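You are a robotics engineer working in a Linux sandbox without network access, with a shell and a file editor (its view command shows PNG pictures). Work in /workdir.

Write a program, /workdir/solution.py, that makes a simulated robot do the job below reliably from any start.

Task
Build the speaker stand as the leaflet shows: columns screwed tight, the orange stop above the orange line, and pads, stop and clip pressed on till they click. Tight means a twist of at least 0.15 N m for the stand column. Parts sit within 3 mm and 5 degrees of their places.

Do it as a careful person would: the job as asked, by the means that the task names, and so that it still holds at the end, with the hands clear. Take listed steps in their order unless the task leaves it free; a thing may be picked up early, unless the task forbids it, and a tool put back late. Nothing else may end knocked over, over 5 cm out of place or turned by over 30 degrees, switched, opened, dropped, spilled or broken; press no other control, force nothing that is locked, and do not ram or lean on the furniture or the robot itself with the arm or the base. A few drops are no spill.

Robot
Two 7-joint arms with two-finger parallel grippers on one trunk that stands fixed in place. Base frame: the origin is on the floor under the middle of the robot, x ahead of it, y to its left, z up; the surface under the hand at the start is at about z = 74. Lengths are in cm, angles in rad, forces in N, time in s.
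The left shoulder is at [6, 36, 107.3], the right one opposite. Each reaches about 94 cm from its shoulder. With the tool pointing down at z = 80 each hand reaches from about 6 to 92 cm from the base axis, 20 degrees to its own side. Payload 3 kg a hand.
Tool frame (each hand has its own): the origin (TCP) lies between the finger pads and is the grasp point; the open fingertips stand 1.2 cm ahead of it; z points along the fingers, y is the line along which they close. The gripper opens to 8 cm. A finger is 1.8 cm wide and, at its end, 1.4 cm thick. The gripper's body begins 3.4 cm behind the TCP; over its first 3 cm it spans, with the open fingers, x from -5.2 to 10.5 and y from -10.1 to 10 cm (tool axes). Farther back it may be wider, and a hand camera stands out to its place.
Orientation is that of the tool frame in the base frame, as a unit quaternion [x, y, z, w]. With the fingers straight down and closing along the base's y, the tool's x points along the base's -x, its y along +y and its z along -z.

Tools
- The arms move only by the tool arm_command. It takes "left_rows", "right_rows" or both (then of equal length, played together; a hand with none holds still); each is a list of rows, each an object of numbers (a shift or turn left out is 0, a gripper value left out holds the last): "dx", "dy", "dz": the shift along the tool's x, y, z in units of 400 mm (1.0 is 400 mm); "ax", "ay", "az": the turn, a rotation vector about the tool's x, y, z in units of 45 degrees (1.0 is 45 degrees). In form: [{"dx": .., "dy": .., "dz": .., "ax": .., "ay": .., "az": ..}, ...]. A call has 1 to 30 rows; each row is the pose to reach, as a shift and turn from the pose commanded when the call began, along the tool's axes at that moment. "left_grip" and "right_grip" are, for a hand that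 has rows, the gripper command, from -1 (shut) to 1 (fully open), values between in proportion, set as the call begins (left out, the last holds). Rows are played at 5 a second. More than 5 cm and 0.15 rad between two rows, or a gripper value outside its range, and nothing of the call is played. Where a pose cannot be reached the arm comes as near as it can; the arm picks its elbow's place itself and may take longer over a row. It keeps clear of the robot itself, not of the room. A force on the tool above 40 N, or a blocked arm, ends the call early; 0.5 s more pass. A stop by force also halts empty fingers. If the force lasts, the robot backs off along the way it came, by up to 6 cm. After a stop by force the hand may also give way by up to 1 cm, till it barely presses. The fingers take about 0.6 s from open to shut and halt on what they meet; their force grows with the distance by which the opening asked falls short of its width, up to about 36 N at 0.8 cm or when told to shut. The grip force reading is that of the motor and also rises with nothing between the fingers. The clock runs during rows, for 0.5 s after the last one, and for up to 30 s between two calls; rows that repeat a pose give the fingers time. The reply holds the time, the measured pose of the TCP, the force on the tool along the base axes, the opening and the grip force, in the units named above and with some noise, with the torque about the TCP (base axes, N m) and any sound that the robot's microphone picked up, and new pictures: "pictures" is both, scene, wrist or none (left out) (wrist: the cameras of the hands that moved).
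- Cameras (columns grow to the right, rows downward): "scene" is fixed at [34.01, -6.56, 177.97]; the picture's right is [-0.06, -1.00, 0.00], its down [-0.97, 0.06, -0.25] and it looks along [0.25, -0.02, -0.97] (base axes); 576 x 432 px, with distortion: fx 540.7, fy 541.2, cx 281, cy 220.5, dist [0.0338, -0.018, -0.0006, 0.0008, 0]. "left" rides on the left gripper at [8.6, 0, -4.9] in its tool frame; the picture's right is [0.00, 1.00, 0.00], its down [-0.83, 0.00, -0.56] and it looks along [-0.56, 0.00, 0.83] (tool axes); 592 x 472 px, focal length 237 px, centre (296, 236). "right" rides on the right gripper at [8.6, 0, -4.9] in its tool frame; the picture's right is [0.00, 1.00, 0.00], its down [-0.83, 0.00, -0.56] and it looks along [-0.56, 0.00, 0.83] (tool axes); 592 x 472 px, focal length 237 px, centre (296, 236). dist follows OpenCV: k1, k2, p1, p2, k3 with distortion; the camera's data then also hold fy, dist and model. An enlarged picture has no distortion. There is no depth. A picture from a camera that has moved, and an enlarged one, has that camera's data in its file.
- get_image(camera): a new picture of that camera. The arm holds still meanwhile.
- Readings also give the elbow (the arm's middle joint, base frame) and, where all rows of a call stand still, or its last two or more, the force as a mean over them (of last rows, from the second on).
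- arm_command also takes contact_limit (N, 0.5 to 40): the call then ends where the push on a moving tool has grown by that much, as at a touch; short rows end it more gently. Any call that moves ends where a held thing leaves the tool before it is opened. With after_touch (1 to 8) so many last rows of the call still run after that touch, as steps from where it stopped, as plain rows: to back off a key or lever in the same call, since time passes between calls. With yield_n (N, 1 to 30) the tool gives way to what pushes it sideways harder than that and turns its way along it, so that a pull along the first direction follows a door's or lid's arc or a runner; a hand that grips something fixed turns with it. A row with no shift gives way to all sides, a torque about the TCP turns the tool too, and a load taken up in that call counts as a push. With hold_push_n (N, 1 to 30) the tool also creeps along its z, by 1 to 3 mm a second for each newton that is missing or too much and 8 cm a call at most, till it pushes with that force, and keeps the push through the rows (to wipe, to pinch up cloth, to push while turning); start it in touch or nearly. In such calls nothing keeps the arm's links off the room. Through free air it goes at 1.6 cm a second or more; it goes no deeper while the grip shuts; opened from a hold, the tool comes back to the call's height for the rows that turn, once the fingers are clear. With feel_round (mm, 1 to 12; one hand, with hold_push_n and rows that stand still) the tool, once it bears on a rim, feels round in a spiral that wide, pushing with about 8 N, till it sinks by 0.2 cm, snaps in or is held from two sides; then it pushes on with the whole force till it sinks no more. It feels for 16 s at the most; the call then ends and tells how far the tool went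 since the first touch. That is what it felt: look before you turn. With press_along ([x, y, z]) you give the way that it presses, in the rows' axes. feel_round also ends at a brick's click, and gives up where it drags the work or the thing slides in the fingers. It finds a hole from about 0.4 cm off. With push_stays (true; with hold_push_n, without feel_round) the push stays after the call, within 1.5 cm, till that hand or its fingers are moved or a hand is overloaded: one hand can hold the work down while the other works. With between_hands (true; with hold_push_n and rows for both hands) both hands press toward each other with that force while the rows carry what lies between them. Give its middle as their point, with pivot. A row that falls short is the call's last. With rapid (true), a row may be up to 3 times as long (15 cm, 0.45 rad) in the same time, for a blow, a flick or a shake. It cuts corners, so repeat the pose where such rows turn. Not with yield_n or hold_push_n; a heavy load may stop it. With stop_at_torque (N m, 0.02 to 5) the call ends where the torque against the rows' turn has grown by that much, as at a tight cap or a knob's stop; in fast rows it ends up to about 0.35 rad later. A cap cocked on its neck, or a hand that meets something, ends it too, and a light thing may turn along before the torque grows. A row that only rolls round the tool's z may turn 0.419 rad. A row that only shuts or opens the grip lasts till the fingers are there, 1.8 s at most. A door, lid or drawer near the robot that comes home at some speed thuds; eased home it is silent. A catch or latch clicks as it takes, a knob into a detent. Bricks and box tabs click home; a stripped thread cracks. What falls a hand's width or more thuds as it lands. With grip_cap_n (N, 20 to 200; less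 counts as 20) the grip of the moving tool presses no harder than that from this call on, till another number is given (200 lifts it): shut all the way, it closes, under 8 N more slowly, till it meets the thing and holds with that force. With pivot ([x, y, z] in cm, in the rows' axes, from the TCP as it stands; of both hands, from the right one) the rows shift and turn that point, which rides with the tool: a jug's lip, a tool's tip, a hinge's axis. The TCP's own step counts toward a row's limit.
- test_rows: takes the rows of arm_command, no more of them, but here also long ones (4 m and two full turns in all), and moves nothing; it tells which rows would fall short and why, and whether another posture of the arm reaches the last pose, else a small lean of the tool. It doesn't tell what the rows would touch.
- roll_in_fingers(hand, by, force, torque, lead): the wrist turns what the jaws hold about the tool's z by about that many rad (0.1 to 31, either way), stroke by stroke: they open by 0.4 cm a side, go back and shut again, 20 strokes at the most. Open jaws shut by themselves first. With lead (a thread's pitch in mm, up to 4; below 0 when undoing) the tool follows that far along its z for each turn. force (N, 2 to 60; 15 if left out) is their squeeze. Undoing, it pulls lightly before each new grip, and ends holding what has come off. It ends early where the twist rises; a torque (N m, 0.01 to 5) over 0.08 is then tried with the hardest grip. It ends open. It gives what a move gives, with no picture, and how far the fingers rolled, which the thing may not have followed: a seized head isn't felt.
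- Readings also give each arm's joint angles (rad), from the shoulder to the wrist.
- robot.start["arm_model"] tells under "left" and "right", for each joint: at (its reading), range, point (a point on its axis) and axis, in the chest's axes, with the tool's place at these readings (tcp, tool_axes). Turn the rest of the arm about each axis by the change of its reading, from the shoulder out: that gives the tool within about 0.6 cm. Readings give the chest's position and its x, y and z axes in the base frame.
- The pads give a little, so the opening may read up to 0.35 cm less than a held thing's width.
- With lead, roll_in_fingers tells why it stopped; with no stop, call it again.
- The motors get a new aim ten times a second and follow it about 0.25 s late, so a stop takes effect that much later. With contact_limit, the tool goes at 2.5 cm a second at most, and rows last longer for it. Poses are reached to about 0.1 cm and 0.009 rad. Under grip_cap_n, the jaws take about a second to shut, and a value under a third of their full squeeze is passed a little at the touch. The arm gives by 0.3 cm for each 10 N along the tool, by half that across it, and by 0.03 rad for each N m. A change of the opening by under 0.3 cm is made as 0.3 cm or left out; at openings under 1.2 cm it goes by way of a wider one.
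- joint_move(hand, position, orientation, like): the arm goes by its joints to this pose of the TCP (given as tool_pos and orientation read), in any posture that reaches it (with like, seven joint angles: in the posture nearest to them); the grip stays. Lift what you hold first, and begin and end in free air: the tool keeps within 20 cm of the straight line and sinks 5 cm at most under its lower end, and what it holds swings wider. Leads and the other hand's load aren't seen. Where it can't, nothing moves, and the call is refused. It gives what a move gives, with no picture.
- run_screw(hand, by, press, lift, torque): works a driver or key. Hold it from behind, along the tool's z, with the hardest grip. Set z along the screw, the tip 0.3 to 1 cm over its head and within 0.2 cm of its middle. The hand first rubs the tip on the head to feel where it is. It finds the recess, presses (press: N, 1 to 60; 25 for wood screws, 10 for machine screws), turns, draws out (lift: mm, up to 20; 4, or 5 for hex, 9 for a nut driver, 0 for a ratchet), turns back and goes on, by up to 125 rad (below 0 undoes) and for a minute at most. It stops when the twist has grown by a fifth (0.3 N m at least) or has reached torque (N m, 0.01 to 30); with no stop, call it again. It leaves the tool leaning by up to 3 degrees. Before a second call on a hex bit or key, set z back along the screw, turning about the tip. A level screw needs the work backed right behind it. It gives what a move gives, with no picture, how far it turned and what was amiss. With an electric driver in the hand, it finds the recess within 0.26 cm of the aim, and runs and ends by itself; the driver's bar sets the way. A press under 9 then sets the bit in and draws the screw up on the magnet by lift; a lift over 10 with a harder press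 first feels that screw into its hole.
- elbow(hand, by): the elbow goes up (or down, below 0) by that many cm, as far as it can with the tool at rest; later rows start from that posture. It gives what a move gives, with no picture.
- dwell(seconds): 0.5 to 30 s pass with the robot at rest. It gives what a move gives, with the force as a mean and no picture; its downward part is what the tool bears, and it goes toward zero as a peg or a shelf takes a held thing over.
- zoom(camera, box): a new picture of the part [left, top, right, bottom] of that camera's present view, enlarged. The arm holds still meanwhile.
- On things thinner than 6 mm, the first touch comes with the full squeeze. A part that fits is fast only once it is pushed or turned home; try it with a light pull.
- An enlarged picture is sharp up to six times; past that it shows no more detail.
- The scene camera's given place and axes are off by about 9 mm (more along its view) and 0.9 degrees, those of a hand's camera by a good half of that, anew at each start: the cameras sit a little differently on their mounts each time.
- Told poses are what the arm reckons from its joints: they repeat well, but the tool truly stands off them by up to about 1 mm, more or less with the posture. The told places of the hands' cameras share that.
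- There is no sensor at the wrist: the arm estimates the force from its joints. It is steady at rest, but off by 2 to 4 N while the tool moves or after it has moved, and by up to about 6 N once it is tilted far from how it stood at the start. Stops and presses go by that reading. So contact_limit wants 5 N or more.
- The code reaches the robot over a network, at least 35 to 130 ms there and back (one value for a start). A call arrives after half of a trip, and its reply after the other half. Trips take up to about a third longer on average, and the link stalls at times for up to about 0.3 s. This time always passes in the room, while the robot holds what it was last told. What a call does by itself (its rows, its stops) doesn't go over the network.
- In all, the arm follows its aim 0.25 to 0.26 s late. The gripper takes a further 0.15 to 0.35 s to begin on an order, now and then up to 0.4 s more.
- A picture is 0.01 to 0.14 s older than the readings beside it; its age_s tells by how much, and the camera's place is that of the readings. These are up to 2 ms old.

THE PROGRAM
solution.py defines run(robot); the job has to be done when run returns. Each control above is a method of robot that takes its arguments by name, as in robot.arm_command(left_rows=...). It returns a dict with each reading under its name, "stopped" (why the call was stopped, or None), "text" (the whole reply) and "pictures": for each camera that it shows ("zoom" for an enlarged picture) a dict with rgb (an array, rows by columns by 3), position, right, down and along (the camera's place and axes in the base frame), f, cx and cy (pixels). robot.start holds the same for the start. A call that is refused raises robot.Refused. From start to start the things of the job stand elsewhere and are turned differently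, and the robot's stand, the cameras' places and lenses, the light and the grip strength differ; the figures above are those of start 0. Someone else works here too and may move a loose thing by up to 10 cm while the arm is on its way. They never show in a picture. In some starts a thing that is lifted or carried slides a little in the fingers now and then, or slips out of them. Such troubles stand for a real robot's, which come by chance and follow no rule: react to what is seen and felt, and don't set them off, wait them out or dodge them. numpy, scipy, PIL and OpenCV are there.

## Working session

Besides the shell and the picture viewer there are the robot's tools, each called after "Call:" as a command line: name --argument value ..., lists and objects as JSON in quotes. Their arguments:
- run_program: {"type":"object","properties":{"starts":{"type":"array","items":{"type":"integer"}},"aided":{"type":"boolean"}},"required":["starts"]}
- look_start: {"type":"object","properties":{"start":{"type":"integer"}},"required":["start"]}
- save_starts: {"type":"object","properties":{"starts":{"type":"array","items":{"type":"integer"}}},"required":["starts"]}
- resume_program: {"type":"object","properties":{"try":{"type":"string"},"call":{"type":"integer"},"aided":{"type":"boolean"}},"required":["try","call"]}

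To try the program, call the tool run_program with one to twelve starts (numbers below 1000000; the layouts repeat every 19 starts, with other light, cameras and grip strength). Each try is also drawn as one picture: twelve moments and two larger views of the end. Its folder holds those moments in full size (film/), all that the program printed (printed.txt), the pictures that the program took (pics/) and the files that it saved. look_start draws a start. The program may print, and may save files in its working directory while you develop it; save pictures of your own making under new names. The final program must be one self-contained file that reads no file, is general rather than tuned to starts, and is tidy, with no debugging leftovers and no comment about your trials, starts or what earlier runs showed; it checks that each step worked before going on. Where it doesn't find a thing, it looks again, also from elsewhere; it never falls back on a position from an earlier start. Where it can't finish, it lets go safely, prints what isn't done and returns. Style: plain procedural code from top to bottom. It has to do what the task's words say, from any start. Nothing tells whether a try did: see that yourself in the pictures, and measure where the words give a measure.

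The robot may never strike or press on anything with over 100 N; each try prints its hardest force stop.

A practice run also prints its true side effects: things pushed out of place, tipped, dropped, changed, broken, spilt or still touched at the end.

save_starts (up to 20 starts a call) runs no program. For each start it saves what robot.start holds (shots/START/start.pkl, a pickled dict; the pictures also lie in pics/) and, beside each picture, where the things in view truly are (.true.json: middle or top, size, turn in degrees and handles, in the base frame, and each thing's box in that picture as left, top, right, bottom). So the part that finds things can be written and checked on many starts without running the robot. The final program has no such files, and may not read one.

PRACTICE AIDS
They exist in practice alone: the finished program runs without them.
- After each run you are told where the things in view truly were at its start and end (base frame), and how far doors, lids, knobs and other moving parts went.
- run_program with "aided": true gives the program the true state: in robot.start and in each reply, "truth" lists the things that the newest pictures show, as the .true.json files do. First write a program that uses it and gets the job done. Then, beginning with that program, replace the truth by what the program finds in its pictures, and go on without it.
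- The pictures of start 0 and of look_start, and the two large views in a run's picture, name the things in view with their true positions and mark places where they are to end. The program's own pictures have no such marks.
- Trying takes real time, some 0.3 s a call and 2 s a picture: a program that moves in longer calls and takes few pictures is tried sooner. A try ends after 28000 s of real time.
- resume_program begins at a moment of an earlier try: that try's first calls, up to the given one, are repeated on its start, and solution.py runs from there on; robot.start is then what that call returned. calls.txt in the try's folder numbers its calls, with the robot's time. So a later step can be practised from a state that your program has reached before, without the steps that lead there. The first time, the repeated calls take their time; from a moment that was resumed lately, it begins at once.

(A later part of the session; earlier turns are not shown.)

```bash
cd /workdir; cat src/f_work.py
```

```text
# ---------------------------------------------------------------- taking and putting

SPARE_OPENING = 1.1


def grips_of(kind):
    """The ways to hold a part: the tool's place and axes in the part's axes, the width held, and a cost."""
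    if kind == 'frame':
        spots = [(x, y, np.pi / 2, 3.5, 5 * abs(y)) for x in (-6.75, 6.75) for y in (0, -2.2, 2.2)]
        spots += [(0, y, 0, 3.17, 14) for y in (-8.41, 8.41)]
        return [(np.array([x, y, 1.25]), down(yaw + flip), width, cost)
                for x, y, yaw, width, cost in spots for flip in (0, np.pi)]
    hub, grips = Z * {'column': 5.9, 'stop': 1.6}.get(kind, SIZES[kind][2] / 2), []
    for across in (0 * Z, Z * np.pi / 2, X * np.pi / 2)[:{'clip': 3, 'stop': 3}.get(kind, 1)]:
        for axes in (turn(across) @ down(0, tilt) for tilt in YAWS):
            width, depth = np.abs(axes[:, 1]) @ SIZES[kind], 0.85 + 0.6 * np.prod(np.sort(np.abs(axes[:, 2]))[1:])
            middle = Z * SIZES[kind][2] / 2 if abs(axes[2, 1]) > 0.5 else hub
            for shallow in (0,) if kind in ROUND else (0, 0.6):
                grips.append((middle - axes[:, 2] * (depth + shallow), axes, width, 6 * shallow + 4 * (width > 5)))
            if kind == 'column' and abs(axes[2, 2]) < 0.55:
                grips += [(Z * height - axes[:, 2] * depth, axes, width, 20) for height in (1.3, 3.5)]
    return grips


def guards_for(arm, base, seat):
    """The poses in which a fingertip's corner hovers over the frame's far end, so a push at the seat cannot tip it.

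    Each is (cost, place, axes, bulk). The plate needs no guard: then there is None.
    """
    if base['kind'] != 'frame':
        return None
    far, guards = -np.sign(seat[1]), []
    for x, y, cost in ((-3.5, 7.6, 0), (0, 7.7, 0), (3.5, 7.6, 0), (-6.75, 2.6, 4), (6.75, 2.6, 4)):
        spot = seat_place(base, np.array([x, y * far, 0.75]))
        for axes in (down(yaw, tilt) @ turn(-0.11 * X) for yaw in YAWS for tilt in (-0.5, -0.25, 0.25, 0.5)):
            place = spot + axes @ (np.sign(axes[2]) * [0.95, 1.0, 1.2])
            guards.append((cost + effort(arm, place, axes, 0, THINGS), place, axes, bulk_of(arm, place, axes)))
    return [guard for guard in guards if guard[0] < np.inf]


def best_guard(guards, arm, place, axes):
    """The guard (cost, place, axes) that best leaves room for this arm to work at a pose."""
    if not guards:
        return (0 if guards is None else np.inf), None, None
    own = np.vstack([bulk_of(arm, place + height * Z, axes) for height in (-2, 0, 4)])
    room = room_between(np.array([guard[3] for guard in guards]), own)
    costs = [guard[0] for guard in guards] + np.where(room > 1.5, np.maximum(5 - room, 0) ** 2, np.inf)
    return costs.min(), *guards[costs.argmin()][1:3]


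def ways_to_carry(arm, parts, goals, most_tilt, guards=None):
    """For each grip, the cheapest way for this arm to take one of the parts to one of the goals (place, axes, cost)."""
    kind, ways = parts[0]['kind'], []
    spins = [turn(Z * angle) for angle in (YAWS if kind in ROUND else (0,) if kind == 'frame' else (0, np.pi))]
    for at, grip, width, cost in grips_of(kind):
        def cost_at(place, axes, part, guards=None):
            pose = place + axes @ at, axes @ grip
            own = effort(arm, *pose, min(width + SPARE_OPENING, 8), all_but(part))
            return own + best_guard(guards, arm, *pose)[0] if own < np.inf else own

        take = min(((cost_at(part['place'], part['axes'] @ spin, part), part, spin)
                    for part in parts for spin in spins), key=lambda option: option[0])
        if take[0] < np.inf:
            puts = [(extra + cost_at(place, axes @ spin, take[1], guards), place, axes @ spin)
                    for place, axes, extra in goals for spin in spins
                    if -(axes @ spin @ grip)[2, 2] > np.cos(most_tilt)]
            put = min(puts, key=lambda option: option[0], default=(np.inf, None, None))
            ways.append((cost + take[0] + put[0], arm, take[1], take[2], (at, grip, width), put[1], put[2]))
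    return [way for way in ways if way[0] < np.inf]


def pick(arm, part, spin, at, grip, width):
    """Takes hold of a part with this grip, once two looks in a row agree on where it lies."""
    def grasp(height=0.0):
        return seat_place(part, at) + height * Z, part['axes'] @ grip

    part['axes'] = part['axes'] @ spin
    park(other(arm))
    travel(arm, *grasp(6))
    set_fingers(arm, width + SPARE_OPENING)
    try:
        locate(arm, part)
        for _ in range(4):
            travel(arm, *grasp(6))
            if locate(arm, part) < 0.15:
                break
        else:
            lose(part)
        if effort(arm, *grasp(0.1), min(width + SPARE_OPENING - 0.2, 8), all_but(part)) == np.inf:
            raise RuntimeError(f"there is no room for this grip on the {part['kind']}")
        move(arm, *grasp(3.3))
        move(arm, *grasp(), 0.3, contact_limit=10)
        set_fingers(arm, 0, 20 if part['kind'] == 'ring' else 200)
        if not -0.55 < arm['opening'] - width < 0.25:
            lose(part)
    except RuntimeError:
        SHUNNED.append((arm['name'], *grasp()))
        part['seen'] = False
        raise
    arm.update(width=arm['opening'], origin=(part['place'], part['axes']))
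    STEP['fast'] = False
    note_load(arm, part)


def tool_for(arm, place, axes, height=0.0):
    """The pose of the tool that brings its load this height above a pose."""
    axes = axes @ arm['lie'].T
    return place - axes @ arm['offset'] + Z * height, axes


def let_go(arm):
    """Opens the fingers a little and draws the hand up."""
    arm['load'] = None
    if arm['opening'] > 0.3:
        set_fingers(arm, arm['opening'] + SPARE_OPENING)
    rise(arm, 6)


def set_down(arm, place, axes):
    """Puts the load down at a pose; where it has come to rest has to be seen afresh."""
    part = arm['load']
    rise(arm, 2.5)
    travel(arm, *tool_for(arm, place, axes, 2.5))
    slide(arm, *tool_for(arm, place, axes, -0.3), 0.15, contact_limit=6)
    part['seen'] = False
    let_go(arm)


def drag(part):
    """Draws a part that no grip can take to where it has more room, with the shut fingertips pressed on its top."""
    points, things, options = points_of(part) + 0.2 * Z, all_but(part), []
    top, overlap = np.r_[middle_of(part)[:2], points[:, 2].max()], min(gaps(points, things).min(), 0)
    ways = [length * turn(Z * angle) @ X for angle in YAWS[::2] for length in (1.2, 2.5)]
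    ways = [((np.maximum(3 - gaps(points + way, things), 0) ** 2).sum(), way) for way in ways
            if levels_at(top + 1.3 * way)[0] == levels_at(top)[0]
            and min(gaps(points + way * share, things).min() for share in (0.3, 0.6, 1)) > overlap - 0.1]
    for crowding, way in sorted(ways, key=lambda entry: entry[0])[:4]:
        for axes in (down(yaw, tilt) for yaw in YAWS for tilt in (-0.5, -0.25, 0, 0.25, 0.5)):
            place = top - 1.2 * axes[:, 2] + 0.7 * axes[:, 0] * np.sign(axes[2, 0].round(2))
            options += [(4 * crowding + effort(arm, place, axes, 0, things) + effort(arm, place + way, axes, 0, things),
                         arm, place, axes, way) for arm in ARMS]
    if all(option[0] == np.inf for option in options):
        lose(part, 'cannot be reached')
    arm, place, axes, way = cheapest(options, f"drag the {part['kind']}")
    park(other(arm))
    set_fingers(arm, 0)
    travel(arm, place + 3 * Z, axes)
    part['seen'] = False
    slide(arm, place - 0.5 * Z, axes, 0.2, contact_limit=6)
    push(arm, 6)
    slide(arm, arm['place'] + way, axes, 0.2, hold_push_n=6, press_along=(-axes[2]).tolist())
    rise(arm, 6)


def restand(part, near):
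    """Puts a part that cannot go straight to its seat on a free spot: upright, or else lying toward the robot."""
    kind, goals = part['kind'], []
    spots = [seat_place(plate, spot) for plate in known('plate') for spot in lattice((-3, 3), (-4, 0, 3), 0)]
    spots += [seat_place(tray, spot) for tray in known('column tray', 'frame tray')
              for spot in lattice((-6, 0, 6), (-9, -3, 3, 9), 0.4)]
    room = lattice(*[np.linspace(-1, 1, 7) * (max(SIZES[kind]) / 2 + 2)] * 2, 0.7)
    spots = [spot for spot in spots if gaps(spot + room, all_but(part)).min() > 0.5]
    for spot in sorted(spots, key=lambda spot: np.linalg.norm(spot - near))[:6]:
        for yaw in YAWS:
            tips = [(X * np.pi / 2, 20), (X * (np.pi / 2 + 0.26), 20)]
            tips += [(X * 0.26, 0), (Y * 0.26, 0)][:0 if kind == 'column' else 1 if kind in ROUND else 2]
            for tip, cost in tips:
                axes = turn(Z * yaw) @ turn(tip)
                cost += 0.2 * np.linalg.norm(spot - near) + 6 * (1 + axes[0, 2]) * (cost > 0)
                goals.append((spot + resting(kind, axes), axes, cost))
    ways = [way for arm in ARMS for way in ways_to_carry(arm, [part], goals, 1.1)]
    if not ways:
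        return drag(part)
    arm, _, spin, grip, place, axes = cheapest(ways, f'take the {kind}')
    pick(arm, part, spin, *grip)
    set_down(arm, place, axes)


# ---------------------------------------------------------------- seating and fastening

def height_in_seat(part, base, seat):
    """How high a part stands over its seat; infinite if it stands beside the seat or askew."""
    offset, axes = (part['place'] - base['place']) @ base['axes'] - seat, base['axes'].T @ part['axes']
    square = part['kind'] in ROUND or (axes[0, 0] if part['kind'] == 'frame' else abs(axes[0, 0])) > np.cos(0.1)
    return offset[2] if np.linalg.norm(offset[:2]) < 0.35 and axes[2, 2] > np.cos(0.08) and square else np.inf


def is_engaged(part, base, seat):
    return height_in_seat(part, base, seat) < ENTRY[part['kind']] - (0.15 if part['kind'] == 'column' else 0.3)


def guard_frame(arm, frame, seat, place, axes):
    """Puts the other hand on guard over the frame, out of the way of this arm's work at a pose."""
    helper = other(arm)
    place, axes = cheapest([best_guard(guards_for(helper, frame, seat), arm, place, axes)], 'hold the frame')
    set_fingers(helper, 0)
    travel(helper, place + 3 * Z, axes)
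    move(helper, place + 0.7 * Z, axes, 0.8)
    move(helper, place, axes, 0.15, slack=0.12, contact_limit=8)


def insert(arm, base, seat, spin):
    """Lines the load up over its seat by sight, feels it in and presses it home."""
    part = arm['load']
    kind, entry = part['kind'], ENTRY[part['kind']]
    lowest = 0.4 if kind == 'column' else 0

    def over_seat(height):
        return tool_for(arm, seat_place(base, seat), base['axes'] @ spin, height)

    def look_again():
        locate_load(arm)
        locate(arm, base)

    if is_engaged(part, base, seat):
        spin = turn(Z * heading(base['axes'].T @ part['axes'][:, 0]))
    else:
        rise(arm, 2.5)
        locate_load(arm)
        travel(arm, *over_seat(entry + 3))
        locate(arm, base)
    if base['kind'] == 'frame':
        guard_frame(arm, base, seat, *over_seat(0))
    for _ in range(3):
        if not is_engaged(part, base, seat):
            for _ in range(3):
                move(arm, *over_seat(entry + 1))
                look_again()
                if np.linalg.norm(over_seat(entry + 1)[0] - arm['place']) < 0.3:
                    break
            move(arm, *over_seat(entry + 0.4), 0.5, slack=0.05)
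        slide(arm, *over_seat(lowest), 0.15, contact_limit=6)
        if kind in CLICKING or height_in_seat(part, base, seat) > (0.7 if kind == 'column' else 0.15):
            push(arm, 30 if kind in CLICKING else 8, feel_round=4)
        if kind in CLICKING and not STEP['fast'] and is_engaged(part, base, seat):
            push(arm, 30, 12)
            push(arm, 2, 12)
        if not STEP['fast']:
            look_again()
        if STEP['fast'] or is_engaged(part, base, seat):
            let_go(arm)
            if base['kind'] == 'frame':
                rise(other(arm), 4)
            return
        rise(arm, 1.2)
    raise RuntimeError(f'the {kind} does not go into its seat')


def screw(column, plate, seat):
    """Turns a column that stands in its insert till the twist is a good deal more than the 0.15 N m asked for."""
    def grasp():
        return seat_place(plate, seat) + Z * (6.75 + np.clip(column['place'][2] - plate['place'][2], 0, 0.55))

    arm, axes = cheapest([(effort(arm, grasp(), down(yaw), 4, all_but(column))
                           + 0.03 * np.linalg.norm(arm['place'] - grasp()), arm, down(yaw))
                          for arm in ARMS for yaw in YAWS], 'turn the column')
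    park(other(arm))
    travel(arm, grasp() + 6 * Z, axes)
    set_fingers(arm, 4)
    locate(arm, plate)
    move(arm, grasp() + 4 * Z, axes)
    move(arm, grasp(), axes, 0.3, contact_limit=10)
    move(arm, grasp(), axes, 0.3, slack=0.06)
    for _ in range(2):
        reply = take_readings(arm['robot'].roll_in_fingers(hand=arm['name'], by=31, force=15, torque=0.22, lead=1.25))
        STEP['fast'] = 'torque asked for' in reply['text']
        if reply['stopped']:
            break
    set_fingers(arm, 4)
    rise(arm, 6)
    return arm


def bring(parts, base, seat):
    """Takes one of the parts to the seat and gives that part and the arm; or only stands one up, and gives None."""
    kind, ways = parts[0]['kind'], []
    for arm in ARMS:
        goal = seat_place(base, seat) + Z * 0.5 * (kind == 'column'), base['axes'], 0
        ways += ways_to_carry(arm, parts, [goal], 1.35 if kind == 'column' else 0.6, guards_for(other(arm), base, seat))
    if not ways and kind == 'frame':
        lose(parts[0], 'cannot be reached')
    if not ways:
        restand(parts[0], seat_place(base, seat))
        return None, None
    arm, part, spin, grip, _, axes = cheapest(ways, f'take the {kind}')
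    seat_spin = base['axes'].T @ axes
    pick(arm, part, spin, *grip)
    insert(arm, base, seat, seat_spin)
    return part, arm


# ---------------------------------------------------------------- the job

class Unfinished(Exception):
    """The job cannot go on."""


def reshape(kind, shape):
    SHAPES[kind], CREASES[kind] = shape, creases(shape)


def join(part, base, seat):
    """From now on a small part counts as a piece of the thing that it sits on."""
    if part['kind'] in SIZES:
        THINGS[:] = all_but(part)
        reshape(base['kind'], SHAPES[base['kind']] + [(role, is_round, middle + seat, half)
                                                      for role, is_round, middle, half in SHAPES[part['kind']]])


def find_missing(*kinds):
    """Looks again for things that have gone from their places: there first, then all over the work area."""
    for kind in kinds:
        last = [thing['place'] for thing in known(kind) if not thing['seen'] and thing['place'][2] > 0]
        elsewhere = [thing['place'] for thing in known('plate', 'column tray', 'frame tray') if thing['seen']]
        find(kind, last + elsewhere, 15, again=True)
        if not any(thing['seen'] for thing in known(kind)):
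            raise Unfinished(f'the {kind} is nowhere to be seen')


def recover():
    """Takes both hands up from the work and puts back what is held."""
    for arm in sorted(ARMS, key=lambda arm: not arm['load']):
        try:
            if arm['load']:
                rise(arm, 2.5)
            elif arm['place'][2] < 92:
                let_go(arm)
        except RuntimeError as trouble:
            print(trouble)
    for arm in ARMS:
        try:
            if arm['load']:
                park(other(arm))
                set_down(arm, *arm['origin'])
        except RuntimeError as trouble:
            print(trouble)
        if arm['load']:
            part, arm['load'] = arm['load'], None
            part['seen'] = False
            slide(arm, np.r_[arm['place'][:2], TABLE], arm['axes'], 0.2, contact_limit=6)
            let_go(arm)


def mount(kind, base, seat):
    """Does one step of the leaflet, and goes on trying till a look shows that the part is home."""
    STEP['fast'] = False
    for attempt in range(14):
        if attempt % 7 == 0:
            SHUNNED.clear()
            MISSED_AT.clear()
        try:
            for arm in ARMS:
                if abs(arm['twist']) > 1.4:
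                    park(arm)
            find_missing('plate', base['kind'], kind)
            parts = [part for part in known(kind) if part['seen']]
            part = next((part for part in parts if is_engaged(part, base, seat)), None)
            if part and height_in_seat(part, base, seat) < 0.25 and (STEP['fast'] or kind in ('ring', 'frame')):
                return join(part, base, seat)
            if part and kind == 'column':
                arm = screw(part, base, seat)
            else:
                in_the_way = [part for part in parts if np.linalg.norm((part['place'] - base['place'])[:2]) < 15]
                part, arm = bring([part] if part else in_the_way or parts, base, seat)
            if part:
                if STEP['fast']:
                    part.update(place=seat_place(base, seat))
                locate(arm, base)
                locate(arm, part, rise=0.3)
        except RuntimeError as trouble:
            print(f'Trying again: {trouble}.')
            recover()
    raise Unfinished(f'the {kind} would not go home')


def survey():
    """Finds the plate, calibrates both cameras on it, and finds the trays, the parts and what stands near them."""
    left, right = ARMS
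    plate, leaflet = known('plate')[0], known('leaflet')[0]
    for arm in (right, left):
        for _ in range(3):
            try:
                find('plate', [np.array([58.0, y, TABLE]) for y in (-12, 12, -36)], 22, [arm])
                if plate['seen']:
                    find('leaflet', [plate['place'] + 14 * X], 21, [arm])
                    calibrate(arm, plate)
                    break
            except RuntimeError as trouble:
                print(f'Trying again: {trouble}.')
        else:
            raise Unfinished('the base plate could not be measured')
        leaflet['seen'] = arm is left
        tray = known('column tray' if arm is left else 'frame tray')[0]
        beside = plate['place'] + 27 * Y * arm['side']
        find(tray['kind'], [beside], 12, [arm])
        if tray['seen']:
            tray['place'][2] = TABLE
        for kind in ('ring', 'pad', 'column') if arm is left else ('frame', 'stop', 'basket', 'clip'):
            middle = tray['place'] if tray['seen'] else beside
            find(kind, [middle + 20 * (X - Y) if kind == 'basket' else middle], 15, [arm])


def wake(robot):
    """Sets up the arms from the first readings, and the list of things that are yet to be found."""
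    start = robot.start
    for kind, shape in BARE_SHAPES.items():
        reshape(kind, shape)
    THINGS[:] = [dict(kind=kind, place=np.zeros(3), axes=np.eye(3), seen=False)
                 for kind in FOUND for _ in range(4 if kind in ROUND else 1)]
    ARMS[:] = [dict(kind='hand', name=name, side=side, robot=robot, load=None, trim=np.zeros(6),
                    shoulder=np.array([6, 36 * side, start['chest position'][2]]))
               for name, side in (('left', 1), ('right', -1))]
    take_readings(start)
    for arm in ARMS:
        arm['first view'] = view_of(arm, start['pictures'][arm['name']])


def run(robot):
    """Works through the leaflet; a frame that a push has left standing high is seated again before the next step."""
    wake(robot)
    plate, frame = known('plate')[0], known('frame')[0]
    steps = ([('clip', plate, CLIP_SEAT)] + [('column', plate, seat) for seat in INSERTS]
             + [('ring', plate, seat + 7 * Z) for seat in INSERTS] + [('frame', plate, FRAME_SEAT)]
             + [('pad', frame, stud) for stud in STUDS] + [('stop', frame, STOP_SEAT)])
    try:
        survey()
        order, left_shoulder = [kind for kind, _, _ in steps], ARMS[0]['shoulder']
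        steps.sort(key=lambda step: (order.index(step[0]), -np.linalg.norm(seat_place(plate, step[2]) - left_shoulder)))
        while steps:
            mount(*steps[0])
            if steps.pop(0)[1] is frame and frame['place'][2] > seat_place(plate, FRAME_SEAT)[2] + 0.35:
                steps.insert(0, ('frame', plate, FRAME_SEAT))
        print('The speaker stand is built.')
    except (Unfinished, RuntimeError, robot.Refused) as trouble:
        print(f"Stopped because {trouble}. Not done: {', '.join(kind for kind, _, _ in steps)}.")
        recover()
    for arm in ARMS:
        try:
            park(arm)
        except RuntimeError as trouble:
            print(trouble)
```

```bash
cd /workdir; cat src/a_shapes.py src/c_world.py src/d_arms.py
```

```text
"""Builds the speaker stand: clip, columns, rings, top frame, cork pads and front stop, in the leaflet's order.

Every thing is known by its shape and is found by laying that shape's edges on the hand cameras' pictures.
Lengths are in cm, angles in rad. A pose is a place and a matrix whose columns are the thing's axes.
"""
import cv2
import numpy as np
from scipy.optimize import least_squares
from scipy.spatial.transform import Rotation

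X, Y, Z = np.eye(3)
CORNERS = [(1, 1), (1, -1), (-1, 1), (-1, -1)]
SOLID, HOLLOW, PAINTED = 1, -1, 0
TABLE = 74.0


# ---------------------------------------------------------------- shapes

def box(role, x, y, z0, z1, width, depth):
    return role, False, np.array([x, y, (z0 + z1) / 2]), np.array([width, depth, z1 - z0]) / 2


def rod(role, x, y, z0, z1, diameter):
    return role, True, np.array([x, y, (z0 + z1) / 2]), np.array([diameter, diameter, z1 - z0]) / 2


def walls(width, depth, height, across, along):
    return ([box(SOLID, s * (width - across) / 2, 0, 0, height, across, depth) for s in (-1, 1)]
            + [box(SOLID, 0, s * (depth - along) / 2, 0, height, width - across, along) for s in (-1, 1)])


INSERTS = [np.array([6.76 * a, 4.82 * b, 0]) for a, b in CORNERS]
STUDS = [np.array([6.76 * a, 8.31 * b, 0.6]) for a, b in CORNERS]
CLIP_SEAT, FRAME_SEAT, STOP_SEAT = np.array([0, 8.2, 0]), np.array([0, 0, 8.4]), np.array([0, -8.92, 0.6])
PEGS = [box(SOLID, x, -8.92, 0.6, 1.33, 0.6, 0.6) for x in (-2.2, 2.2)]
TRAY = [box(SOLID, 0, 0, -0.15, 0.4, 25.2, 29.2)] + walls(25.7, 29.7, 1.4, 0.5, 0.5)
BARE_SHAPES = {
    'plate': [box(SOLID, 0, 0, -1.4, 0, 17.4, 20), box(SOLID, 0, 8.2, 0, 0.72, 0.8, 0.8),
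              box(PAINTED, 0, -9.34, 0, 0, 8.04, 0.44)]
    + [rod(PAINTED, x, y, 0, 0, d) for x, y, _ in INSERTS for d in (0.76, 1.52)],
    'frame': walls(17, 20, 0.6, 3.5, 3.17) + PEGS + [rod(HOLLOW, x, y, 0, 0.6, 0.94) for x, y, _ in INSERTS]
    + [rod(SOLID, x, y, 0.6, 1.33, 0.6) for x, y, _ in STUDS],
    'pegs': PEGS,
    'column': [rod(SOLID, 0, 0, 0, 7, 2.4), rod(SOLID, 0, 0, 7, 9.38, 0.78)],
    'ring': [rod(SOLID, 0, 0, 0, 1.4, 2.8), rod(HOLLOW, 0, 0, 0, 1.4, 0.88)],
    'pad': [rod(SOLID, 0, 0, 0, 1.4, 2.96), rod(HOLLOW, 0, 0, 0, 0.85, 0.8)],
    'stop': [box(SOLID, 0, 0, 0, 2.6, 7, 1.4)] + [box(HOLLOW, x, 0, 0, 0.85, 0.75, 0.75) for x in (-2.2, 2.2)],
    'clip': [box(SOLID, 0, 0, 0, 2.8, 2.6, 1.6), box(HOLLOW, 0, 0, 1.31, 2.41, 1.0, 1.6),
             box(HOLLOW, 0, 0, 2.41, 2.8, 0.6, 1.6), box(HOLLOW, 0, 0, 0, 0.85, 0.9, 0.9)],
    'column tray': TRAY + [rod(SOLID, x, 9.5, 0.4, 1.4, 3.2) for x in (-9, -3, 3, 9)],
    'frame tray': TRAY + [box(SOLID, 0, y, 0.4, 1.8, 20, 0.9) for y in (-1, -6)],
    'leaflet': [box(SOLID, 0, 0.15, 0, 29.7, 42, 0.3), box(PAINTED, 0, 0, 1.3, 9.9, 40, 0),
                box(PAINTED, 0, 0, 1.3, 18.6, 13.4, 0)],
    'basket': walls(23, 30, 7, 0.4, 0.4),
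    'hand': [box(SOLID, 0, 0, -3, 1.2, 3, 5), box(SOLID, 2.5, 0, -12, -2.5, 18, 22), rod(SOLID, 0, 0, -38, -10, 16)],
}
SIZES = {'clip': (2.6, 1.6, 2.8), 'column': (2.4, 2.4, 7), 'ring': (2.8, 2.8, 1.4), 'pad': (3, 3, 1.4),
         'stop': (7, 1.4, 2.6)}
ROUND, CLICKING = ('column', 'ring', 'pad'), ('clip', 'pad', 'stop')
ENTRY = {'clip': 0.72, 'column': 0.85, 'ring': 2.38, 'frame': 1.0, 'pad': 0.73, 'stop': 0.73}
SHAPES, CREASES = {}, {}


# ---------------------------------------------------------------- recognising things

THINGS = []
MISSED_AT = []  # places where a close look did not show what was expected
FOUND = {'plate': 0.4, 'frame': 0.4, 'column': 0.5, 'ring': 0.5, 'pad': 0.5, 'stop': 0.5, 'clip': 0.5,
         'column tray': 0.35, 'frame tray': 0.35, 'leaflet': 0.3, 'basket': 0.3}


def known(*kinds):
    return [thing for thing in THINGS if thing['kind'] in kinds]


def all_but(*things):
    return [thing for thing in THINGS if not any(thing is left_out for left_out in things)]


def seat_place(base, seat):
    return base['place'] + base['axes'] @ seat


def middle_of(thing):
    return thing['place'] + thing['axes'][:, 2] * SIZES.get(thing['kind'], (0, 0, 0))[2] / 2


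def points_of(thing):
    return thing['place'] + CREASES[thing['kind']][:, :3] @ thing['axes'].T


def gaps(points, things, radii=0.0):
    """How near points, or balls round them, come to the table and to each solid of the things (below 0: how deep)."""
    found, near = [(points[:, 2] - radii).min() - TABLE], 3 + np.max(radii)
    for thing in things:
        local = (points - thing['place']) @ thing['axes']
        low, high = local.min(0), local.max(0)
        for role, is_round, middle, half in SHAPES[thing['kind']]:
            if role == SOLID and (np.maximum(low - middle, middle - high) - half).max() < near:
                out = np.abs(local - middle)
                out = np.stack([np.hypot(out[:, 0], out[:, 1]), out[:, 2]], 1) - half[1:] if is_round else out - half
                found.append((np.linalg.norm(np.maximum(out, 0), axis=1) + np.minimum(out.max(1), 0) - radii).min())
    return np.array(found)


def levels_at(place):
    """The heights of the level faces on which a small part could lie at this place."""
    levels, covered = [], False
    for kind, half, rise in (('plate', (8.7, 10), 0), ('column tray', (13, 15), 0.4), ('frame tray', (13, 15), 0.4),
                             ('frame', (8.5, 10), 0.6)):
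        thing = known(kind)[0]
        if (np.abs((place - thing['place']) @ thing['axes'])[:2] < half).all():
            levels.append(thing['place'][2] + rise)
            covered |= kind != 'frame'
    return levels if covered else [TABLE] + levels


def resting(kind, axes):
    """The offset of a small part's place from the point of a level under its middle, when it touches that level."""
    return Z * (np.abs(axes[2]) @ SIZES[kind]) / 2 - axes[:, 2] * SIZES[kind][2] / 2


def rests_of(kind, toppled):
    """The ways a thing may stand or lie, as (offset from the point of the level under its middle, axes)."""
    def turned(first, last, step, tip=np.eye(3)):
        return [turn(Z * np.radians(angle)) @ tip for angle in np.arange(first, last, step)]

    if kind not in SIZES:
        every = {'plate': turned(0, 360, 3), 'frame': turned(0, 180, 3), 'basket': turned(-102, -77, 3),
                 'leaflet': turned(-108, -71, 3, turn(-0.49 * X))}.get(kind, turned(-106, -73, 2))
        return [(0 * Z, axes) for axes in every]
    step, last = {'clip': 12, 'stop': 6, 'column': 5}.get(kind, 15), 1 if kind in ROUND else 180
    every = turned(0, last, step)
    if toppled or kind == 'clip':
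        every += turned(0, 360, step, turn(X * np.pi / 2))
    if toppled and kind in CLICKING:
        every += turned(0, last, step, turn(X * np.pi))
    if toppled and kind == 'clip':
        every += turned(0, 360, step, turn(Y * np.pi / 2))
    return [(resting(kind, axes) + Z * (kind == 'column' and axes[2, 2] > 0.5), axes) for axes in every]


def tinted(view, kind):
    """Where the picture has the colour of this kind of part."""
    red, green, blue = np.moveaxis(cv2.blur(view['image'], (3, 3)), 2, 0)
    warm, yellow = red - green, green - blue
    return {'ring': (warm < -0.17) & (yellow < -0.2), 'stop': warm > 0.33,
            'pad': (warm > 0.14) & (warm < 0.4) & (yellow > 0.18),
            'column': (np.abs(warm) < 0.16) & (yellow > -0.15) & (yellow < 0.3),
            'clip': (np.abs(warm) < 0.12) & (yellow > -0.12) & (yellow < 0.2) & (green > 4)
            }[kind].astype(np.float32)


def recognise(view, kind, rests, middle, reach, least=0.0, rise=0.1, tries=3):
    """The thing that fits the picture best within reach of middle; its 'share' tells how well."""
    small = kind in SIZES
    play = [0.5, 0.5, 0.3, 0.03, 0.03, 0.1] if kind == 'frame' else [0.5, 0.5, rise, 0.01, 0.01, 0.1]
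    best = dict(kind=kind, place=middle, axes=np.eye(3), share=0.0)
    for score, place, axes in search(view, kind, rests, middle, reach, 0.2 if small or reach < 3 else 0.45)[:tries]:
        if score > least:
            place, axes, share = fit(view, kind, place, axes, play, 0.3 if small else 0.6)
            if share > best['share']:
                best.update(place=place, axes=axes, share=share)
    return best


def recheck(view, thing, reach=1.5, rise=0.1):
    """Recognises a thing near the pose that it is thought to have."""
    angles = (0,) if thing['kind'] in ROUND else (0, -0.15, 0.15) if thing['kind'] in SIZES else (0, -0.04, 0.04)
    return recognise(view, thing['kind'], [(0 * Z, turn(Z * angle) @ thing['axes']) for angle in angles],
                     thing['place'], reach, rise=rise)


def distinctness(view, thing, colour):
    """From 0 to 1, how well a small part has its own colour and stands out from what is round it."""
    pixels, depth = project(view, points_of(thing))
    body = cv2.fillConvexPoly(np.zeros(colour.shape, np.uint8), cv2.convexHull(pixels.astype(np.int32)), 1)
    away = cv2.distanceTransform(1 - body, cv2.DIST_L2, 3) * depth.mean() / view['f']
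    around = view['image'][(away > 0.2) & (away < 0.8)] - np.median(view['image'][body > 0], axis=0)
    differs = (np.linalg.norm(around - around.mean(1, keepdims=True) * 0.6, axis=1) > 0.07).mean()
    return min(1, 2 * colour[body > 0].mean()) * np.clip((differs - 0.4) / 0.4, 0, 1)


def is_possible(view, thing):
    """Whether a small part could be there: not within the plate or the frame, nor in the leaflet's pictures."""
    leaflet = known('leaflet')[0]
    local = (np.vstack([points_of(thing), view['eye']]) - leaflet['place']) @ leaflet['axes']
    return (gaps(middle_of(thing)[None], known('plate', 'frame')).min() > -0.45
            and blocked(SHAPES['leaflet'], local[:-1], local[-1], 0).mean() < 0.1)


def scan(view, kind, middle, reach, toppled):
    """Whatever in the picture looks like a thing of this kind within reach of middle."""
    rests = rests_of(kind, toppled)
    if kind not in SIZES:
        levels = {'plate': [1.4], 'frame': [1.7, 10] if toppled else [1.7]}.get(kind, [0])
        return [recognise(view, kind, rests, np.r_[middle[:2], TABLE + level], reach) for level in levels]
    colour, found = tinted(view, kind), []
    dy, dx = np.gradient(cv2.GaussianBlur(view['image'], (0, 0), 1.2), axis=(0, 1))
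    busy = np.float32(np.sqrt((dx * dx + dy * dy).sum(2)) > 0.03) * cv2.dilate(colour, np.ones((3, 3)))
    patch = lattice(*[np.linspace(-2, 2, 17)] * 2, 1)[None]
    for shift in lattice(*[np.arange(-reach, reach + 1, 3)] * 2, 0):
        for level in levels_at(middle + shift):
            spot = np.r_[(middle + shift)[:2], level]
            pixels = project(view, spot + patch)[0]
            if unhidden(view, spot + Z) and sample(colour, pixels).mean() > 0.06 and sample(busy, pixels).mean() > 0.04:
                found.append(recognise(view, kind, rests, spot, 2.3, 0.2))
    least = 0.7 if toppled and kind == 'column' else 0
    return [dict(thing, share=thing['share'] * (least + (1 - least) * distinctness(view, thing, colour)))
            for thing in found if thing['share'] > 0.3 and is_possible(view, thing)]


# ---------------------------------------------------------------- moving the arms

ARMS = []
SHUNNED = []            # tool poses that have failed in the present step
STEP = {'fast': False}  # whether the present step's part has clicked or is tight
FINGER = np.vstack([lattice((-0.9, 0, 0.9), (0, thick / 2, thick), z)
                    for z, thick in ((1.2, 1.4), (0.2, 1.4), (-0.8, 1.5), (-2, 2.2), (-3, 2.8))])
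BODY = np.array([(*middle, radius) for radius, *ranges in (  # the gripper's body, the camera and the wrist, as balls
    (0, (-2.1, 2.1), np.linspace(-10.3, 10.3, 15), -3.4), (0, (-2.7, 0, 2.7), (-10.3, 10.3), (-6, -10)),
    (2.3, 0, np.linspace(-8.1, 8.1, 13), -5.7), (3.1, 0, np.linspace(-7.3, 7.3, 9), (-8, -11)),
    (1.6, -4.1, (-0.8, 0.8), (-5.6, -7.5)), (1, 4.2, 0, -8.6), (1, 6.1, 0, -7.8), (2.2, 9.2, 0, -6.7),
    (4.9, 0, 0, np.arange(-13.5, -38, -2.5))) for middle in lattice(*ranges)])
BALLS = np.array([(0, y, -7, 3.8) for y in (-7, -3.5, 0, 3.5, 7)] + [(x, 0, -6.5, 3.5) for x in (-2, 4.5, 8)]
                 + [(0, 0, -1, 2.5), (0, 0, -14, 8), (0, 0, -21, 6), (0, 0, -28, 6)])
LONGEST_STRETCH = 71.3
YAWS = np.radians(np.arange(0, 360, 15))


def other(arm):
    return ARMS[arm is ARMS[0]]


def down(yaw, tilt=0.0):
    """Tool axes with the fingers downward; a tilt above 0 raises the camera's side."""
    return turn(Z * yaw) @ np.diag([-1.0, 1.0, -1.0]) @ turn(Y * tilt)


def wrist_of(arm, place, axes):
    """Where the wrist has to be for this pose of the tool."""
    flange = place - 20.7 * axes[:, 2]
    return flange + 8.8 * axes @ unit((arm['shoulder'] - flange) @ axes * [1, 1, 0])


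def stretch_of(arm, place, axes):
    return np.linalg.norm(wrist_of(arm, place, axes) - arm['shoulder'])


def bulk_of(arm, place, axes):
    """Balls (x, y, z, radius) that hold the hand and the forearm at this pose of the tool."""
    wrist = wrist_of(arm, place, axes)
    forearm = [np.r_[wrist + length * unit(arm['shoulder'] + 20 * Z - wrist), 8.5] for length in range(0, 25, 6)]
    return np.vstack([np.c_[place + BALLS[:, :3] @ axes.T, BALLS[:, 3]], forearm])


def room_between(balls, others):
    """The least distance from each set of balls to the other balls."""
    balls = balls[..., None, :]
    return (np.linalg.norm(balls[..., :3] - others[:, :3], axis=-1) - balls[..., 3] - others[:, 3]).min((-1, -2))


def swing_of(arm, place, axes):
    """How far the wrist stands from the middle of its roll at this pose of the tool."""
    return wrap(heading(axes[:, 1]) - np.pi / 2 - heading(place - arm['shoulder']) + arm['side'] * np.pi / 4)


def effort(arm, place, axes, opening, things):
    """A cost for a pose of the tool: it grows near the arm's limits and near the things, and is infinite beyond."""
    if abs(axes[2, 1]) > 0.12 or axes[2, 2] > -0.2:
        return np.inf
    tilt, stretch, swing = np.arccos(min(-axes[2, 2], 1)), stretch_of(arm, place, axes), swing_of(arm, place, axes)
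    if stretch > LONGEST_STRETCH or abs(swing) > 2.7 - 0.5 * tilt:
        return np.inf
    finger = FINGER + Y * opening / 2
    fingers = gaps(place + np.vstack([finger, finger * [1, -1, 1]]) @ axes.T, things)
    body = gaps(place + BODY[:, :3] @ axes.T, things, BODY[:, 3])
    failed = sum(2 * max(np.trace(axes.T @ how) - 2.5, 0) for name, where, how in SHUNNED
                 if name == arm['name'] and np.linalg.norm((place - where)[:2]) < 8)
    if fingers.min() < -0.05 or body.min() < 0.3 or failed > 2.5:
        return np.inf
    return (4 * tilt + 0.2 * swing ** 2 + 0.1 * max(stretch - 65, 0) ** 2 + 15 * failed
            + 20 * (np.maximum(0.6 - fingers, 0) ** 2).sum() + (np.maximum(2 - body, 0) ** 2).sum())


def cheapest(options, what):
    """Of options that begin with a cost, the cheapest one without its cost."""
    best = min(options, key=lambda option: option[0], default=(np.inf,))
    if best[0] == np.inf:
        raise RuntimeError(f'no way to {what}')
    return best[1:]


def take_readings(reply):
    """Notes a click and where the arms and their loads are; raises if a load has left the fingers."""
    STEP['fast'] |= 'snap' in reply['text']
    for arm in ARMS:
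        name = arm['name']
        arm.update(place=np.array(reply[name + '_tool_pos'], float), opening=reply[name + '_opening'],
                   axes=Rotation.from_quat(reply[name + '_orientation']).as_matrix(),
                   twist=reply[name + '_joint angles'][2])
    for arm in ARMS:
        part = arm['load']
        if part:
            part.update(place=arm['place'] + arm['axes'] @ arm['offset'], axes=arm['axes'] @ arm['lie'])
            if arm['opening'] < arm['width'] - 0.7:
                part['seen'], arm['load'] = False, None
                raise RuntimeError(f"the {part['kind']} slipped out of the fingers")
    return reply


def play(arm, rows, **options):
    return take_readings(arm['robot'].arm_command(**{arm['name'] + '_rows': rows}, **options))


def set_fingers(arm, opening, most_force=200):
    play(arm, [{}], grip_cap_n=most_force, **{arm['name'] + '_grip': float(np.clip(opening / 4 - 1, -1, 1))})


def poses_between(arm, place, axes, end, end_axes, step):
    """Tool poses that take the tool, or its load, straight to the end, as far as the wrist and the reach allow."""
    spin = (swing_of(arm, end, end_axes) + heading(end - arm['shoulder'])
            - swing_of(arm, place, axes) - heading(place - arm['shoulder']))
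    rest = Rotation.from_matrix(axes.T @ turn(-Z * spin) @ end_axes).as_rotvec()
    pivot = arm['offset'] if arm['load'] else np.zeros(3)
    way, poses = end + end_axes @ pivot - place - axes @ pivot, []
    count = 1 + int(max(np.linalg.norm(way) / step, (abs(spin) + np.linalg.norm(rest)) / 0.13))
    for share in np.arange(1, count + 1) / count:
        how = turn(Z * spin * share) @ axes @ turn(rest * share)
        where = place + (axes - how) @ pivot + way * share
        beyond = max(stretch_of(arm, where, how) - LONGEST_STRETCH - 0.3, 0)
        poses.append((where - 1.1 * beyond * unit((where - arm['shoulder']) * [1, 1, 0]), how))
    return poses


def slide(arm, place, axes, step=3.0, **options):
    """Moves the tool straight toward a pose, step by step; gives the reason if it was stopped."""
    for _ in range(6):
        poses = poses_between(arm, arm['place'], arm['axes'], place, axes, step)
        rows = [np.r_[(where - arm['place']) @ arm['axes'] / 40,
                      Rotation.from_matrix(arm['axes'].T @ how).as_rotvec() / (np.pi / 4)] for where, how in poses[:23]]
        reply = play(arm, [dict(zip(('dx', 'dy', 'dz', 'ax', 'ay', 'az'), row.tolist())) for row in rows], **options)
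        if reply['stopped'] or len(poses) <= 23 or 'out of reach' in reply['text']:
            return reply['stopped']


def move(arm, place, axes, step=3.0, slack=0.3, **options):
    """Moves the tool straight to a pose; raises, and shuns the pose from then on, if it does not get there."""
    for _ in range(3):
        stopped = slide(arm, place, axes, step, **options)
        miss, agreement = np.linalg.norm(arm['place'] - place), np.trace(arm['axes'].T @ axes)
        if miss < slack and agreement > 3 - (slack / 8) ** 2:
            return
        struck = stopped and 'contact_limit' not in options
        if struck or (stopped and arm['place'][2] < place[2]):
            break
    if struck or miss > max(slack, 0.4) or agreement < 2.99:
        SHUNNED.append((arm['name'], place, axes))
        raise RuntimeError(f"the {arm['name']} hand did not get to its place")


def rise(arm, height):
    slide(arm, arm['place'] + Z * height, arm['axes'], 1.5)


def push(arm, force, rows=5, **options):
    play(arm, [{}] * rows, hold_push_n=force, press_along=(-arm['axes'][2]).tolist(), **options)


def travel(arm, place, axes):
    """Goes up, across and down to a pose, at the lowest height that keeps the arm and its load clear."""
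    finger = FINGER + Y * arm['opening'] / 2
    cloud = [BODY[:, :3], finger, finger * [1, -1, 1]]
    if arm['load']:
        load = (points_of(arm['load']) - arm['place']) @ arm['axes']
        cloud += [load, load + arm['axes'][2] * -0.9]
    cloud, things, options = np.vstack(cloud), all_but(arm['load']), []
    radii = np.pad(BODY[:, 3], (0, len(cloud) - len(BODY)))
    neighbour = bulk_of(other(arm), other(arm)['place'], other(arm)['axes'])
    for height in np.arange(max(arm['place'][2], place[2]), 112, 1.5):
        start, end = np.r_[arm['place'][:2], height], np.r_[place[:2], height]
        across = poses_between(arm, start, arm['axes'], end, axes, 2.5)
        whole = across + [(np.r_[where[:2], z], how) for where, how in ((arm['place'], arm['axes']), (place, axes))
                          for z in np.arange(height, where[2], -2.5)]
        room = np.r_[np.concatenate([gaps(where + cloud @ how.T, things, radii) for where, how in across]),
                     0.5 * room_between(np.array([bulk_of(arm, *pose) for pose in whole]), neighbour) + 0.3]
        options.append((0.1 * height + (np.maximum(1.8 - room, 0) ** 2).sum(), start, end))
        if options[-1][0] < 0.1 * height + 0.15:
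            break
    start, end = cheapest(options, 'cross the table')
    if start[2] > arm['place'][2] + 0.3:
        move(arm, start, arm['axes'], slack=5)
    if end[2] > place[2] + 0.3:
        move(arm, end, axes, slack=5)
    move(arm, place, axes)


def park(arm):
    """Takes the hand aside, and there untwists the upper arm, which otherwise winds up till a joint is at its end."""
    side, robot = arm['side'], arm['robot']
    place = [40.0, 50.0 * side, 100.0]
    if np.linalg.norm(arm['place'] - place) > 2:
        travel(arm, np.array(place), down(0))
    if abs(arm['twist']) > 0.6:
        try:
            take_readings(robot.joint_move(hand=arm['name'], position=place, orientation=[0, 1, 0, 0],
                                           like=[0.4 * side, -0.5, 0, 2.7, 0, 0.9, 0.4 * side]))
        except robot.Refused as refusal:
            print(refusal)
```

```bash
cd /workdir; cat src/b_vision.py
```

```text
# ---------------------------------------------------------------- geometry

def turn(vector):
    return Rotation.from_rotvec(vector).as_matrix()


def wrap(angle, period=2 * np.pi):
    return (angle + period / 2) % period - period / 2


def heading(vector):
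    return np.arctan2(vector[1], vector[0])


def lattice(xs, ys, zs):
    return np.stack(np.meshgrid(xs, ys, zs), -1).reshape(-1, 3).astype(float)


def unit(vectors):
    return vectors / np.maximum(np.linalg.norm(vectors, axis=-1, keepdims=True), 1e-9)


def inside(shape, points):
    """Which of the points, given in the shape's own axes, lie in its material."""
    filled = np.zeros(points.shape[:-1], bool)
    for role, is_round, middle, half in shape:
        if role != PAINTED:
            x, y, z = (np.abs(points[..., k] - middle[k]) for k in range(3))
            within = (z < half[2]) & (x * x + y * y < half[0] ** 2 if is_round else (x < half[0]) & (y < half[1]))
            filled = filled | within if role == SOLID else filled & ~within
    return filled


def creases(shape):
    """Points along the shape's edges and painted lines, with the edge's direction at each."""
    found = []
    for role, is_round, middle, half in shape:
        lines = []
        if is_round:
            angles = np.linspace(0, 2 * np.pi, int(14 + 12 * half[0]), endpoint=False)
            out = np.stack([np.cos(angles), np.sin(angles), 0 * angles], 1)
            lines = [(middle + out * half + Z * z, np.cross(Z, out), out) for z in {-half[2], half[2]}]
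        else:
            for k in np.flatnonzero(half):
                along, a, b = np.roll(np.eye(3), -k, 0)
                count = int(np.clip(half[k] * 6, 3, 26))
                steps = ((np.arange(count) + 0.5) / count * 2 - 1)[:, None] * along * half
                for corner in {tuple((i * a + j * b) * half + 0.0) for i, j in CORNERS}:
                    lines.append((middle + corner + steps, along + 0 * steps, a + 0 * steps))
        for points, along, out in lines:
            around = sum(inside(shape, points + 0.02 * (i * out + j * np.cross(along, out))) * 1 for i, j in CORNERS)
            found.append(np.hstack([points, along])[(around % 2 == 1) | (role == PAINTED)])
    return np.vstack(found)


def blocked(shape, points, eye, margin):
    """Which points the shape's solids hide from eye, all in the shape's own axes."""
    rays, hidden = unit(eye - points) + 1e-9, np.zeros(len(points), bool)
    for role, is_round, middle, half in shape:
        if role == SOLID:
            start = points - middle
            low, high = (-half - start) / rays, (half - start) / rays
            enter, leave = np.minimum(low, high).max(1), np.maximum(low, high).min(1)
            if is_round:
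                flat = (rays[:, :2] ** 2).sum(1)
                nearest = -(start * rays)[:, :2].sum(1) / flat
                spare = half[0] ** 2 - ((start + nearest[:, None] * rays)[:, :2] ** 2).sum(1)
                chord = np.sqrt(np.maximum(spare, 0) / flat)
                enter, leave = np.maximum(enter, nearest - chord), np.minimum(leave, nearest + chord)
            hidden |= np.minimum(leave, np.linalg.norm(eye - points, axis=1)) > np.maximum(enter, margin) + 0.03
    return hidden


def outline(kind, eye):
    """The edge points and directions of a part that can be seen from eye, all in the part's own axes."""
    shape, found = SHAPES[kind], [CREASES[kind]]
    for role, is_round, middle, half in shape:
        distance = np.linalg.norm((eye - middle)[:2])
        if role == SOLID and is_round and distance > 1.5 * half[0]:
            count = int(np.clip(half[2] * 6, 3, 26))
            steps = ((np.arange(count) + 0.5) / count * 2 - 1)[:, None] * Z * half
            for side in (-1, 1):
                angle = heading(eye - middle) + side * np.arccos(half[0] / distance)
                found.append(np.hstack([middle + half * [np.cos(angle), np.sin(angle), 0] + steps, Z + 0 * steps]))
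    found = np.vstack(found)
    found = found[~blocked(shape, found[:, :3], eye, 0.03)]
    return found[:, :3], found[:, 3:]


# ---------------------------------------------------------------- pictures

def project(view, points):
    """Pixel places (column, row) and depths of points in a view."""
    local = (points - view['eye']) @ view['axes'].T
    depth = np.maximum(local[..., 2:], 0.5)
    return view['centre'] + view['f'] * local[..., :2] / depth, depth[..., 0]


def sample(image, pixels):
    """The image at pixel places given as a table of rows and columns."""
    return cv2.remap(image, pixels.astype(np.float32), None, cv2.INTER_LINEAR, borderMode=cv2.BORDER_REPLICATE)


def unhidden(view, points):
    """Which points lie in the picture and are not covered by the camera's own gripper."""
    pixels, depth = project(view, points)
    place, axes = view['tool']
    local, eye = (points - place) @ axes, (view['eye'] - place) @ axes
    seen = (pixels > 4).all(-1) & (pixels < np.array(view['image'].shape[1::-1]) - 5).all(-1) & (depth > 2)
    for x in (1.0, 0.0, -1.0):
        share = (eye[0] - x) / np.maximum(eye[0] - local[..., :1], 1e-6)
        crossing = eye + (local - eye) * share
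        y, z = np.abs(crossing[..., 1]) - view['opening'] / 2, crossing[..., 2]
        bend = np.clip(-z - 0.8, 0, 3)
        finger = (z < 1.35) & (y > 0.3 * bend - 0.12) & (y < 1.5 + 0.6 * bend)
        seen &= ~((share[..., 0] < 1) & (finger | (z < -3.3)))
    return seen


def edges_in(view, kind, place, axes):
    """A part's visible edge points at a pose: in the room, in the picture, and their normals in the picture."""
    points, along = outline(kind, (view['eye'] - place) @ axes)
    points, along = place + points @ axes.T, along @ axes.T
    pixels, depth = project(view, points)
    along = (project(view, points + 0.01 * along)[0] - pixels) * depth[:, None] / (0.01 * view['f'])
    keep = np.linalg.norm(along, axis=1) > 0.25
    return points[keep], pixels[keep], unit(along[keep])[:, ::-1] * [1, -1]


def steps_across(view, pixels, normals, reach, grain):
    """Along each normal: offsets in pixels, and how much each looks like the middle of an edge (0 to 1)."""
    count = int(reach / grain * 2) + 5
    offsets = np.arange(-count, count + 1) * grain / 2
    lines = pixels[:, None] + offsets[:, None] * normals[:, None]
    along = normals[:, None, ::-1] * [1, -1]
    profile = sum(sample(view['image'], lines + along * k * grain) for k in (-3, -2, -1, 0, 1, 2, 3)) / 7
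    profile = cv2.GaussianBlur(profile, (9, 1), 1.6)
    slope = np.linalg.norm(profile[:, 2:] - profile[:, :-2], axis=2)
    before, here, after = slope[:, :-2], slope[:, 1:-1], slope[:, 2:]
    shift = 0.5 * (after - before) / np.maximum(2 * here - before - after, 1e-9)
    strength = here ** 2 / (here ** 2 + 0.045 ** 2) * ((here > before) & (here >= after))
    return offsets[2:-2] + np.clip(shift, -0.5, 0.5) * grain / 2, strength


def fit(view, kind, place, axes, play, reach=0.4, play_axes=np.eye(3)):
    """Moves a part's pose till its edges lie on those of the picture.

    play is how far the pose may be off: three shifts (cm) and three turns (rad) along play_axes.
    Returns the pose and the share of the part's edges that were found there.
    """
    moved, share = np.zeros(6), 0.0
    for width in (reach, reach / 2, min(reach / 4, 0.15), 0.08):
        points, pixels, normals = edges_in(view, kind, place, axes)
        keep = unhidden(view, points)
        for thing in view['screens']:
            if thing['kind'] != kind and (thing['kind'], kind) != ('frame', 'pegs'):
                local = (np.vstack([points, view['eye']]) - thing['place']) @ thing['axes']
                keep &= ~blocked(SHAPES[thing['kind']], local[:-1], local[-1], 0.6)
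        if keep.sum() < max(14, len(keep) / (2.5 if kind in SIZES else 8)):
            return place, axes, 0.0
        points, pixels, normals = points[keep], pixels[keep], normals[keep]
        scale = view['f'] / project(view, points)[1]
        grain = max(1.0, np.median(scale) * 0.03)
        fine = max(0.8 * grain, np.median(scale) * 0.035)
        wide = max(width * np.median(scale), 2 * fine)
        offsets, strength = steps_across(view, pixels, normals, 1.5 * wide, grain)
        pull = np.stack([((project(view, points + 0.01 * d)[0] - pixels) * normals).sum(1) for d in np.eye(3)], 1) * 100
        jacobian = np.hstack([pull @ play_axes, np.cross(points - place, pull) @ play_axes])
        step, stiffness = np.zeros(6), 1 / np.square(play)
        for blur in np.geomspace(wide * 0.7, max(wide * 0.3, fine), 6):
            miss = offsets - (jacobian @ step)[:, None]
            near = strength * np.exp(-0.5 * (miss / blur) ** 2)
            weight = near / (near.sum(1, keepdims=True) + 0.2) / (3 * blur ** 2)
            step = np.linalg.solve((jacobian.T * weight.sum(1)) @ jacobian + np.diag(stiffness),
                                   jacobian.T @ (weight * offsets).sum(1) - stiffness * moved)
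        moved += step
        place, axes, share = place + play_axes @ step[:3], turn(play_axes @ step[3:]) @ axes, near.max(1).mean()
    return place, axes, share


def search(view, kind, rests, middle, reach, step):
    """Tries a part in each rest pose (offset, axes) on a level grid round middle; gives the best poses, best first."""
    shrink = min(1.0, 1.6 / step * project(view, middle)[1] / view['f'])
    small = cv2.resize(view['image'], None, fx=shrink, fy=shrink, interpolation=cv2.INTER_AREA)
    dy, dx = np.gradient(cv2.GaussianBlur(small, (5, 5), 0.7), axis=(0, 1))
    field = np.dstack([(dx * dx - dy * dy).sum(2), 2 * (dx * dy).sum(2)])
    field = np.pad(field / ((dx * dx + dy * dy).sum(2, keepdims=True) + 0.04 ** 2), ((1, 1), (1, 1), (0, 0)))
    grid = lattice(*[np.arange(-reach, reach + step, step)] * 2, 0)
    grid = middle + grid[np.linalg.norm(grid, axis=1) <= reach]
    found = []
    for offset, axes in rests:
        points, _, normals = edges_in(view, kind, middle + offset, axes)
        keep = np.flatnonzero(unhidden(view, points))
        if len(keep) > max(20, len(points) / 8):
            keep = keep[::1 + len(keep) // 150]
            pixels = (project(view, grid[:, None] + (points[keep] - middle))[0] + 0.5) * shrink + 0.5
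            x, y = normals[keep].T
            scores = (sample(field, pixels) * np.stack([x * x - y * y, 2 * x * y], 1)).sum(2).mean(1)
            found.append((scores.max(), grid[scores.argmax()] + offset, axes))
    return sorted(found, key=lambda entry: -entry[0])
```

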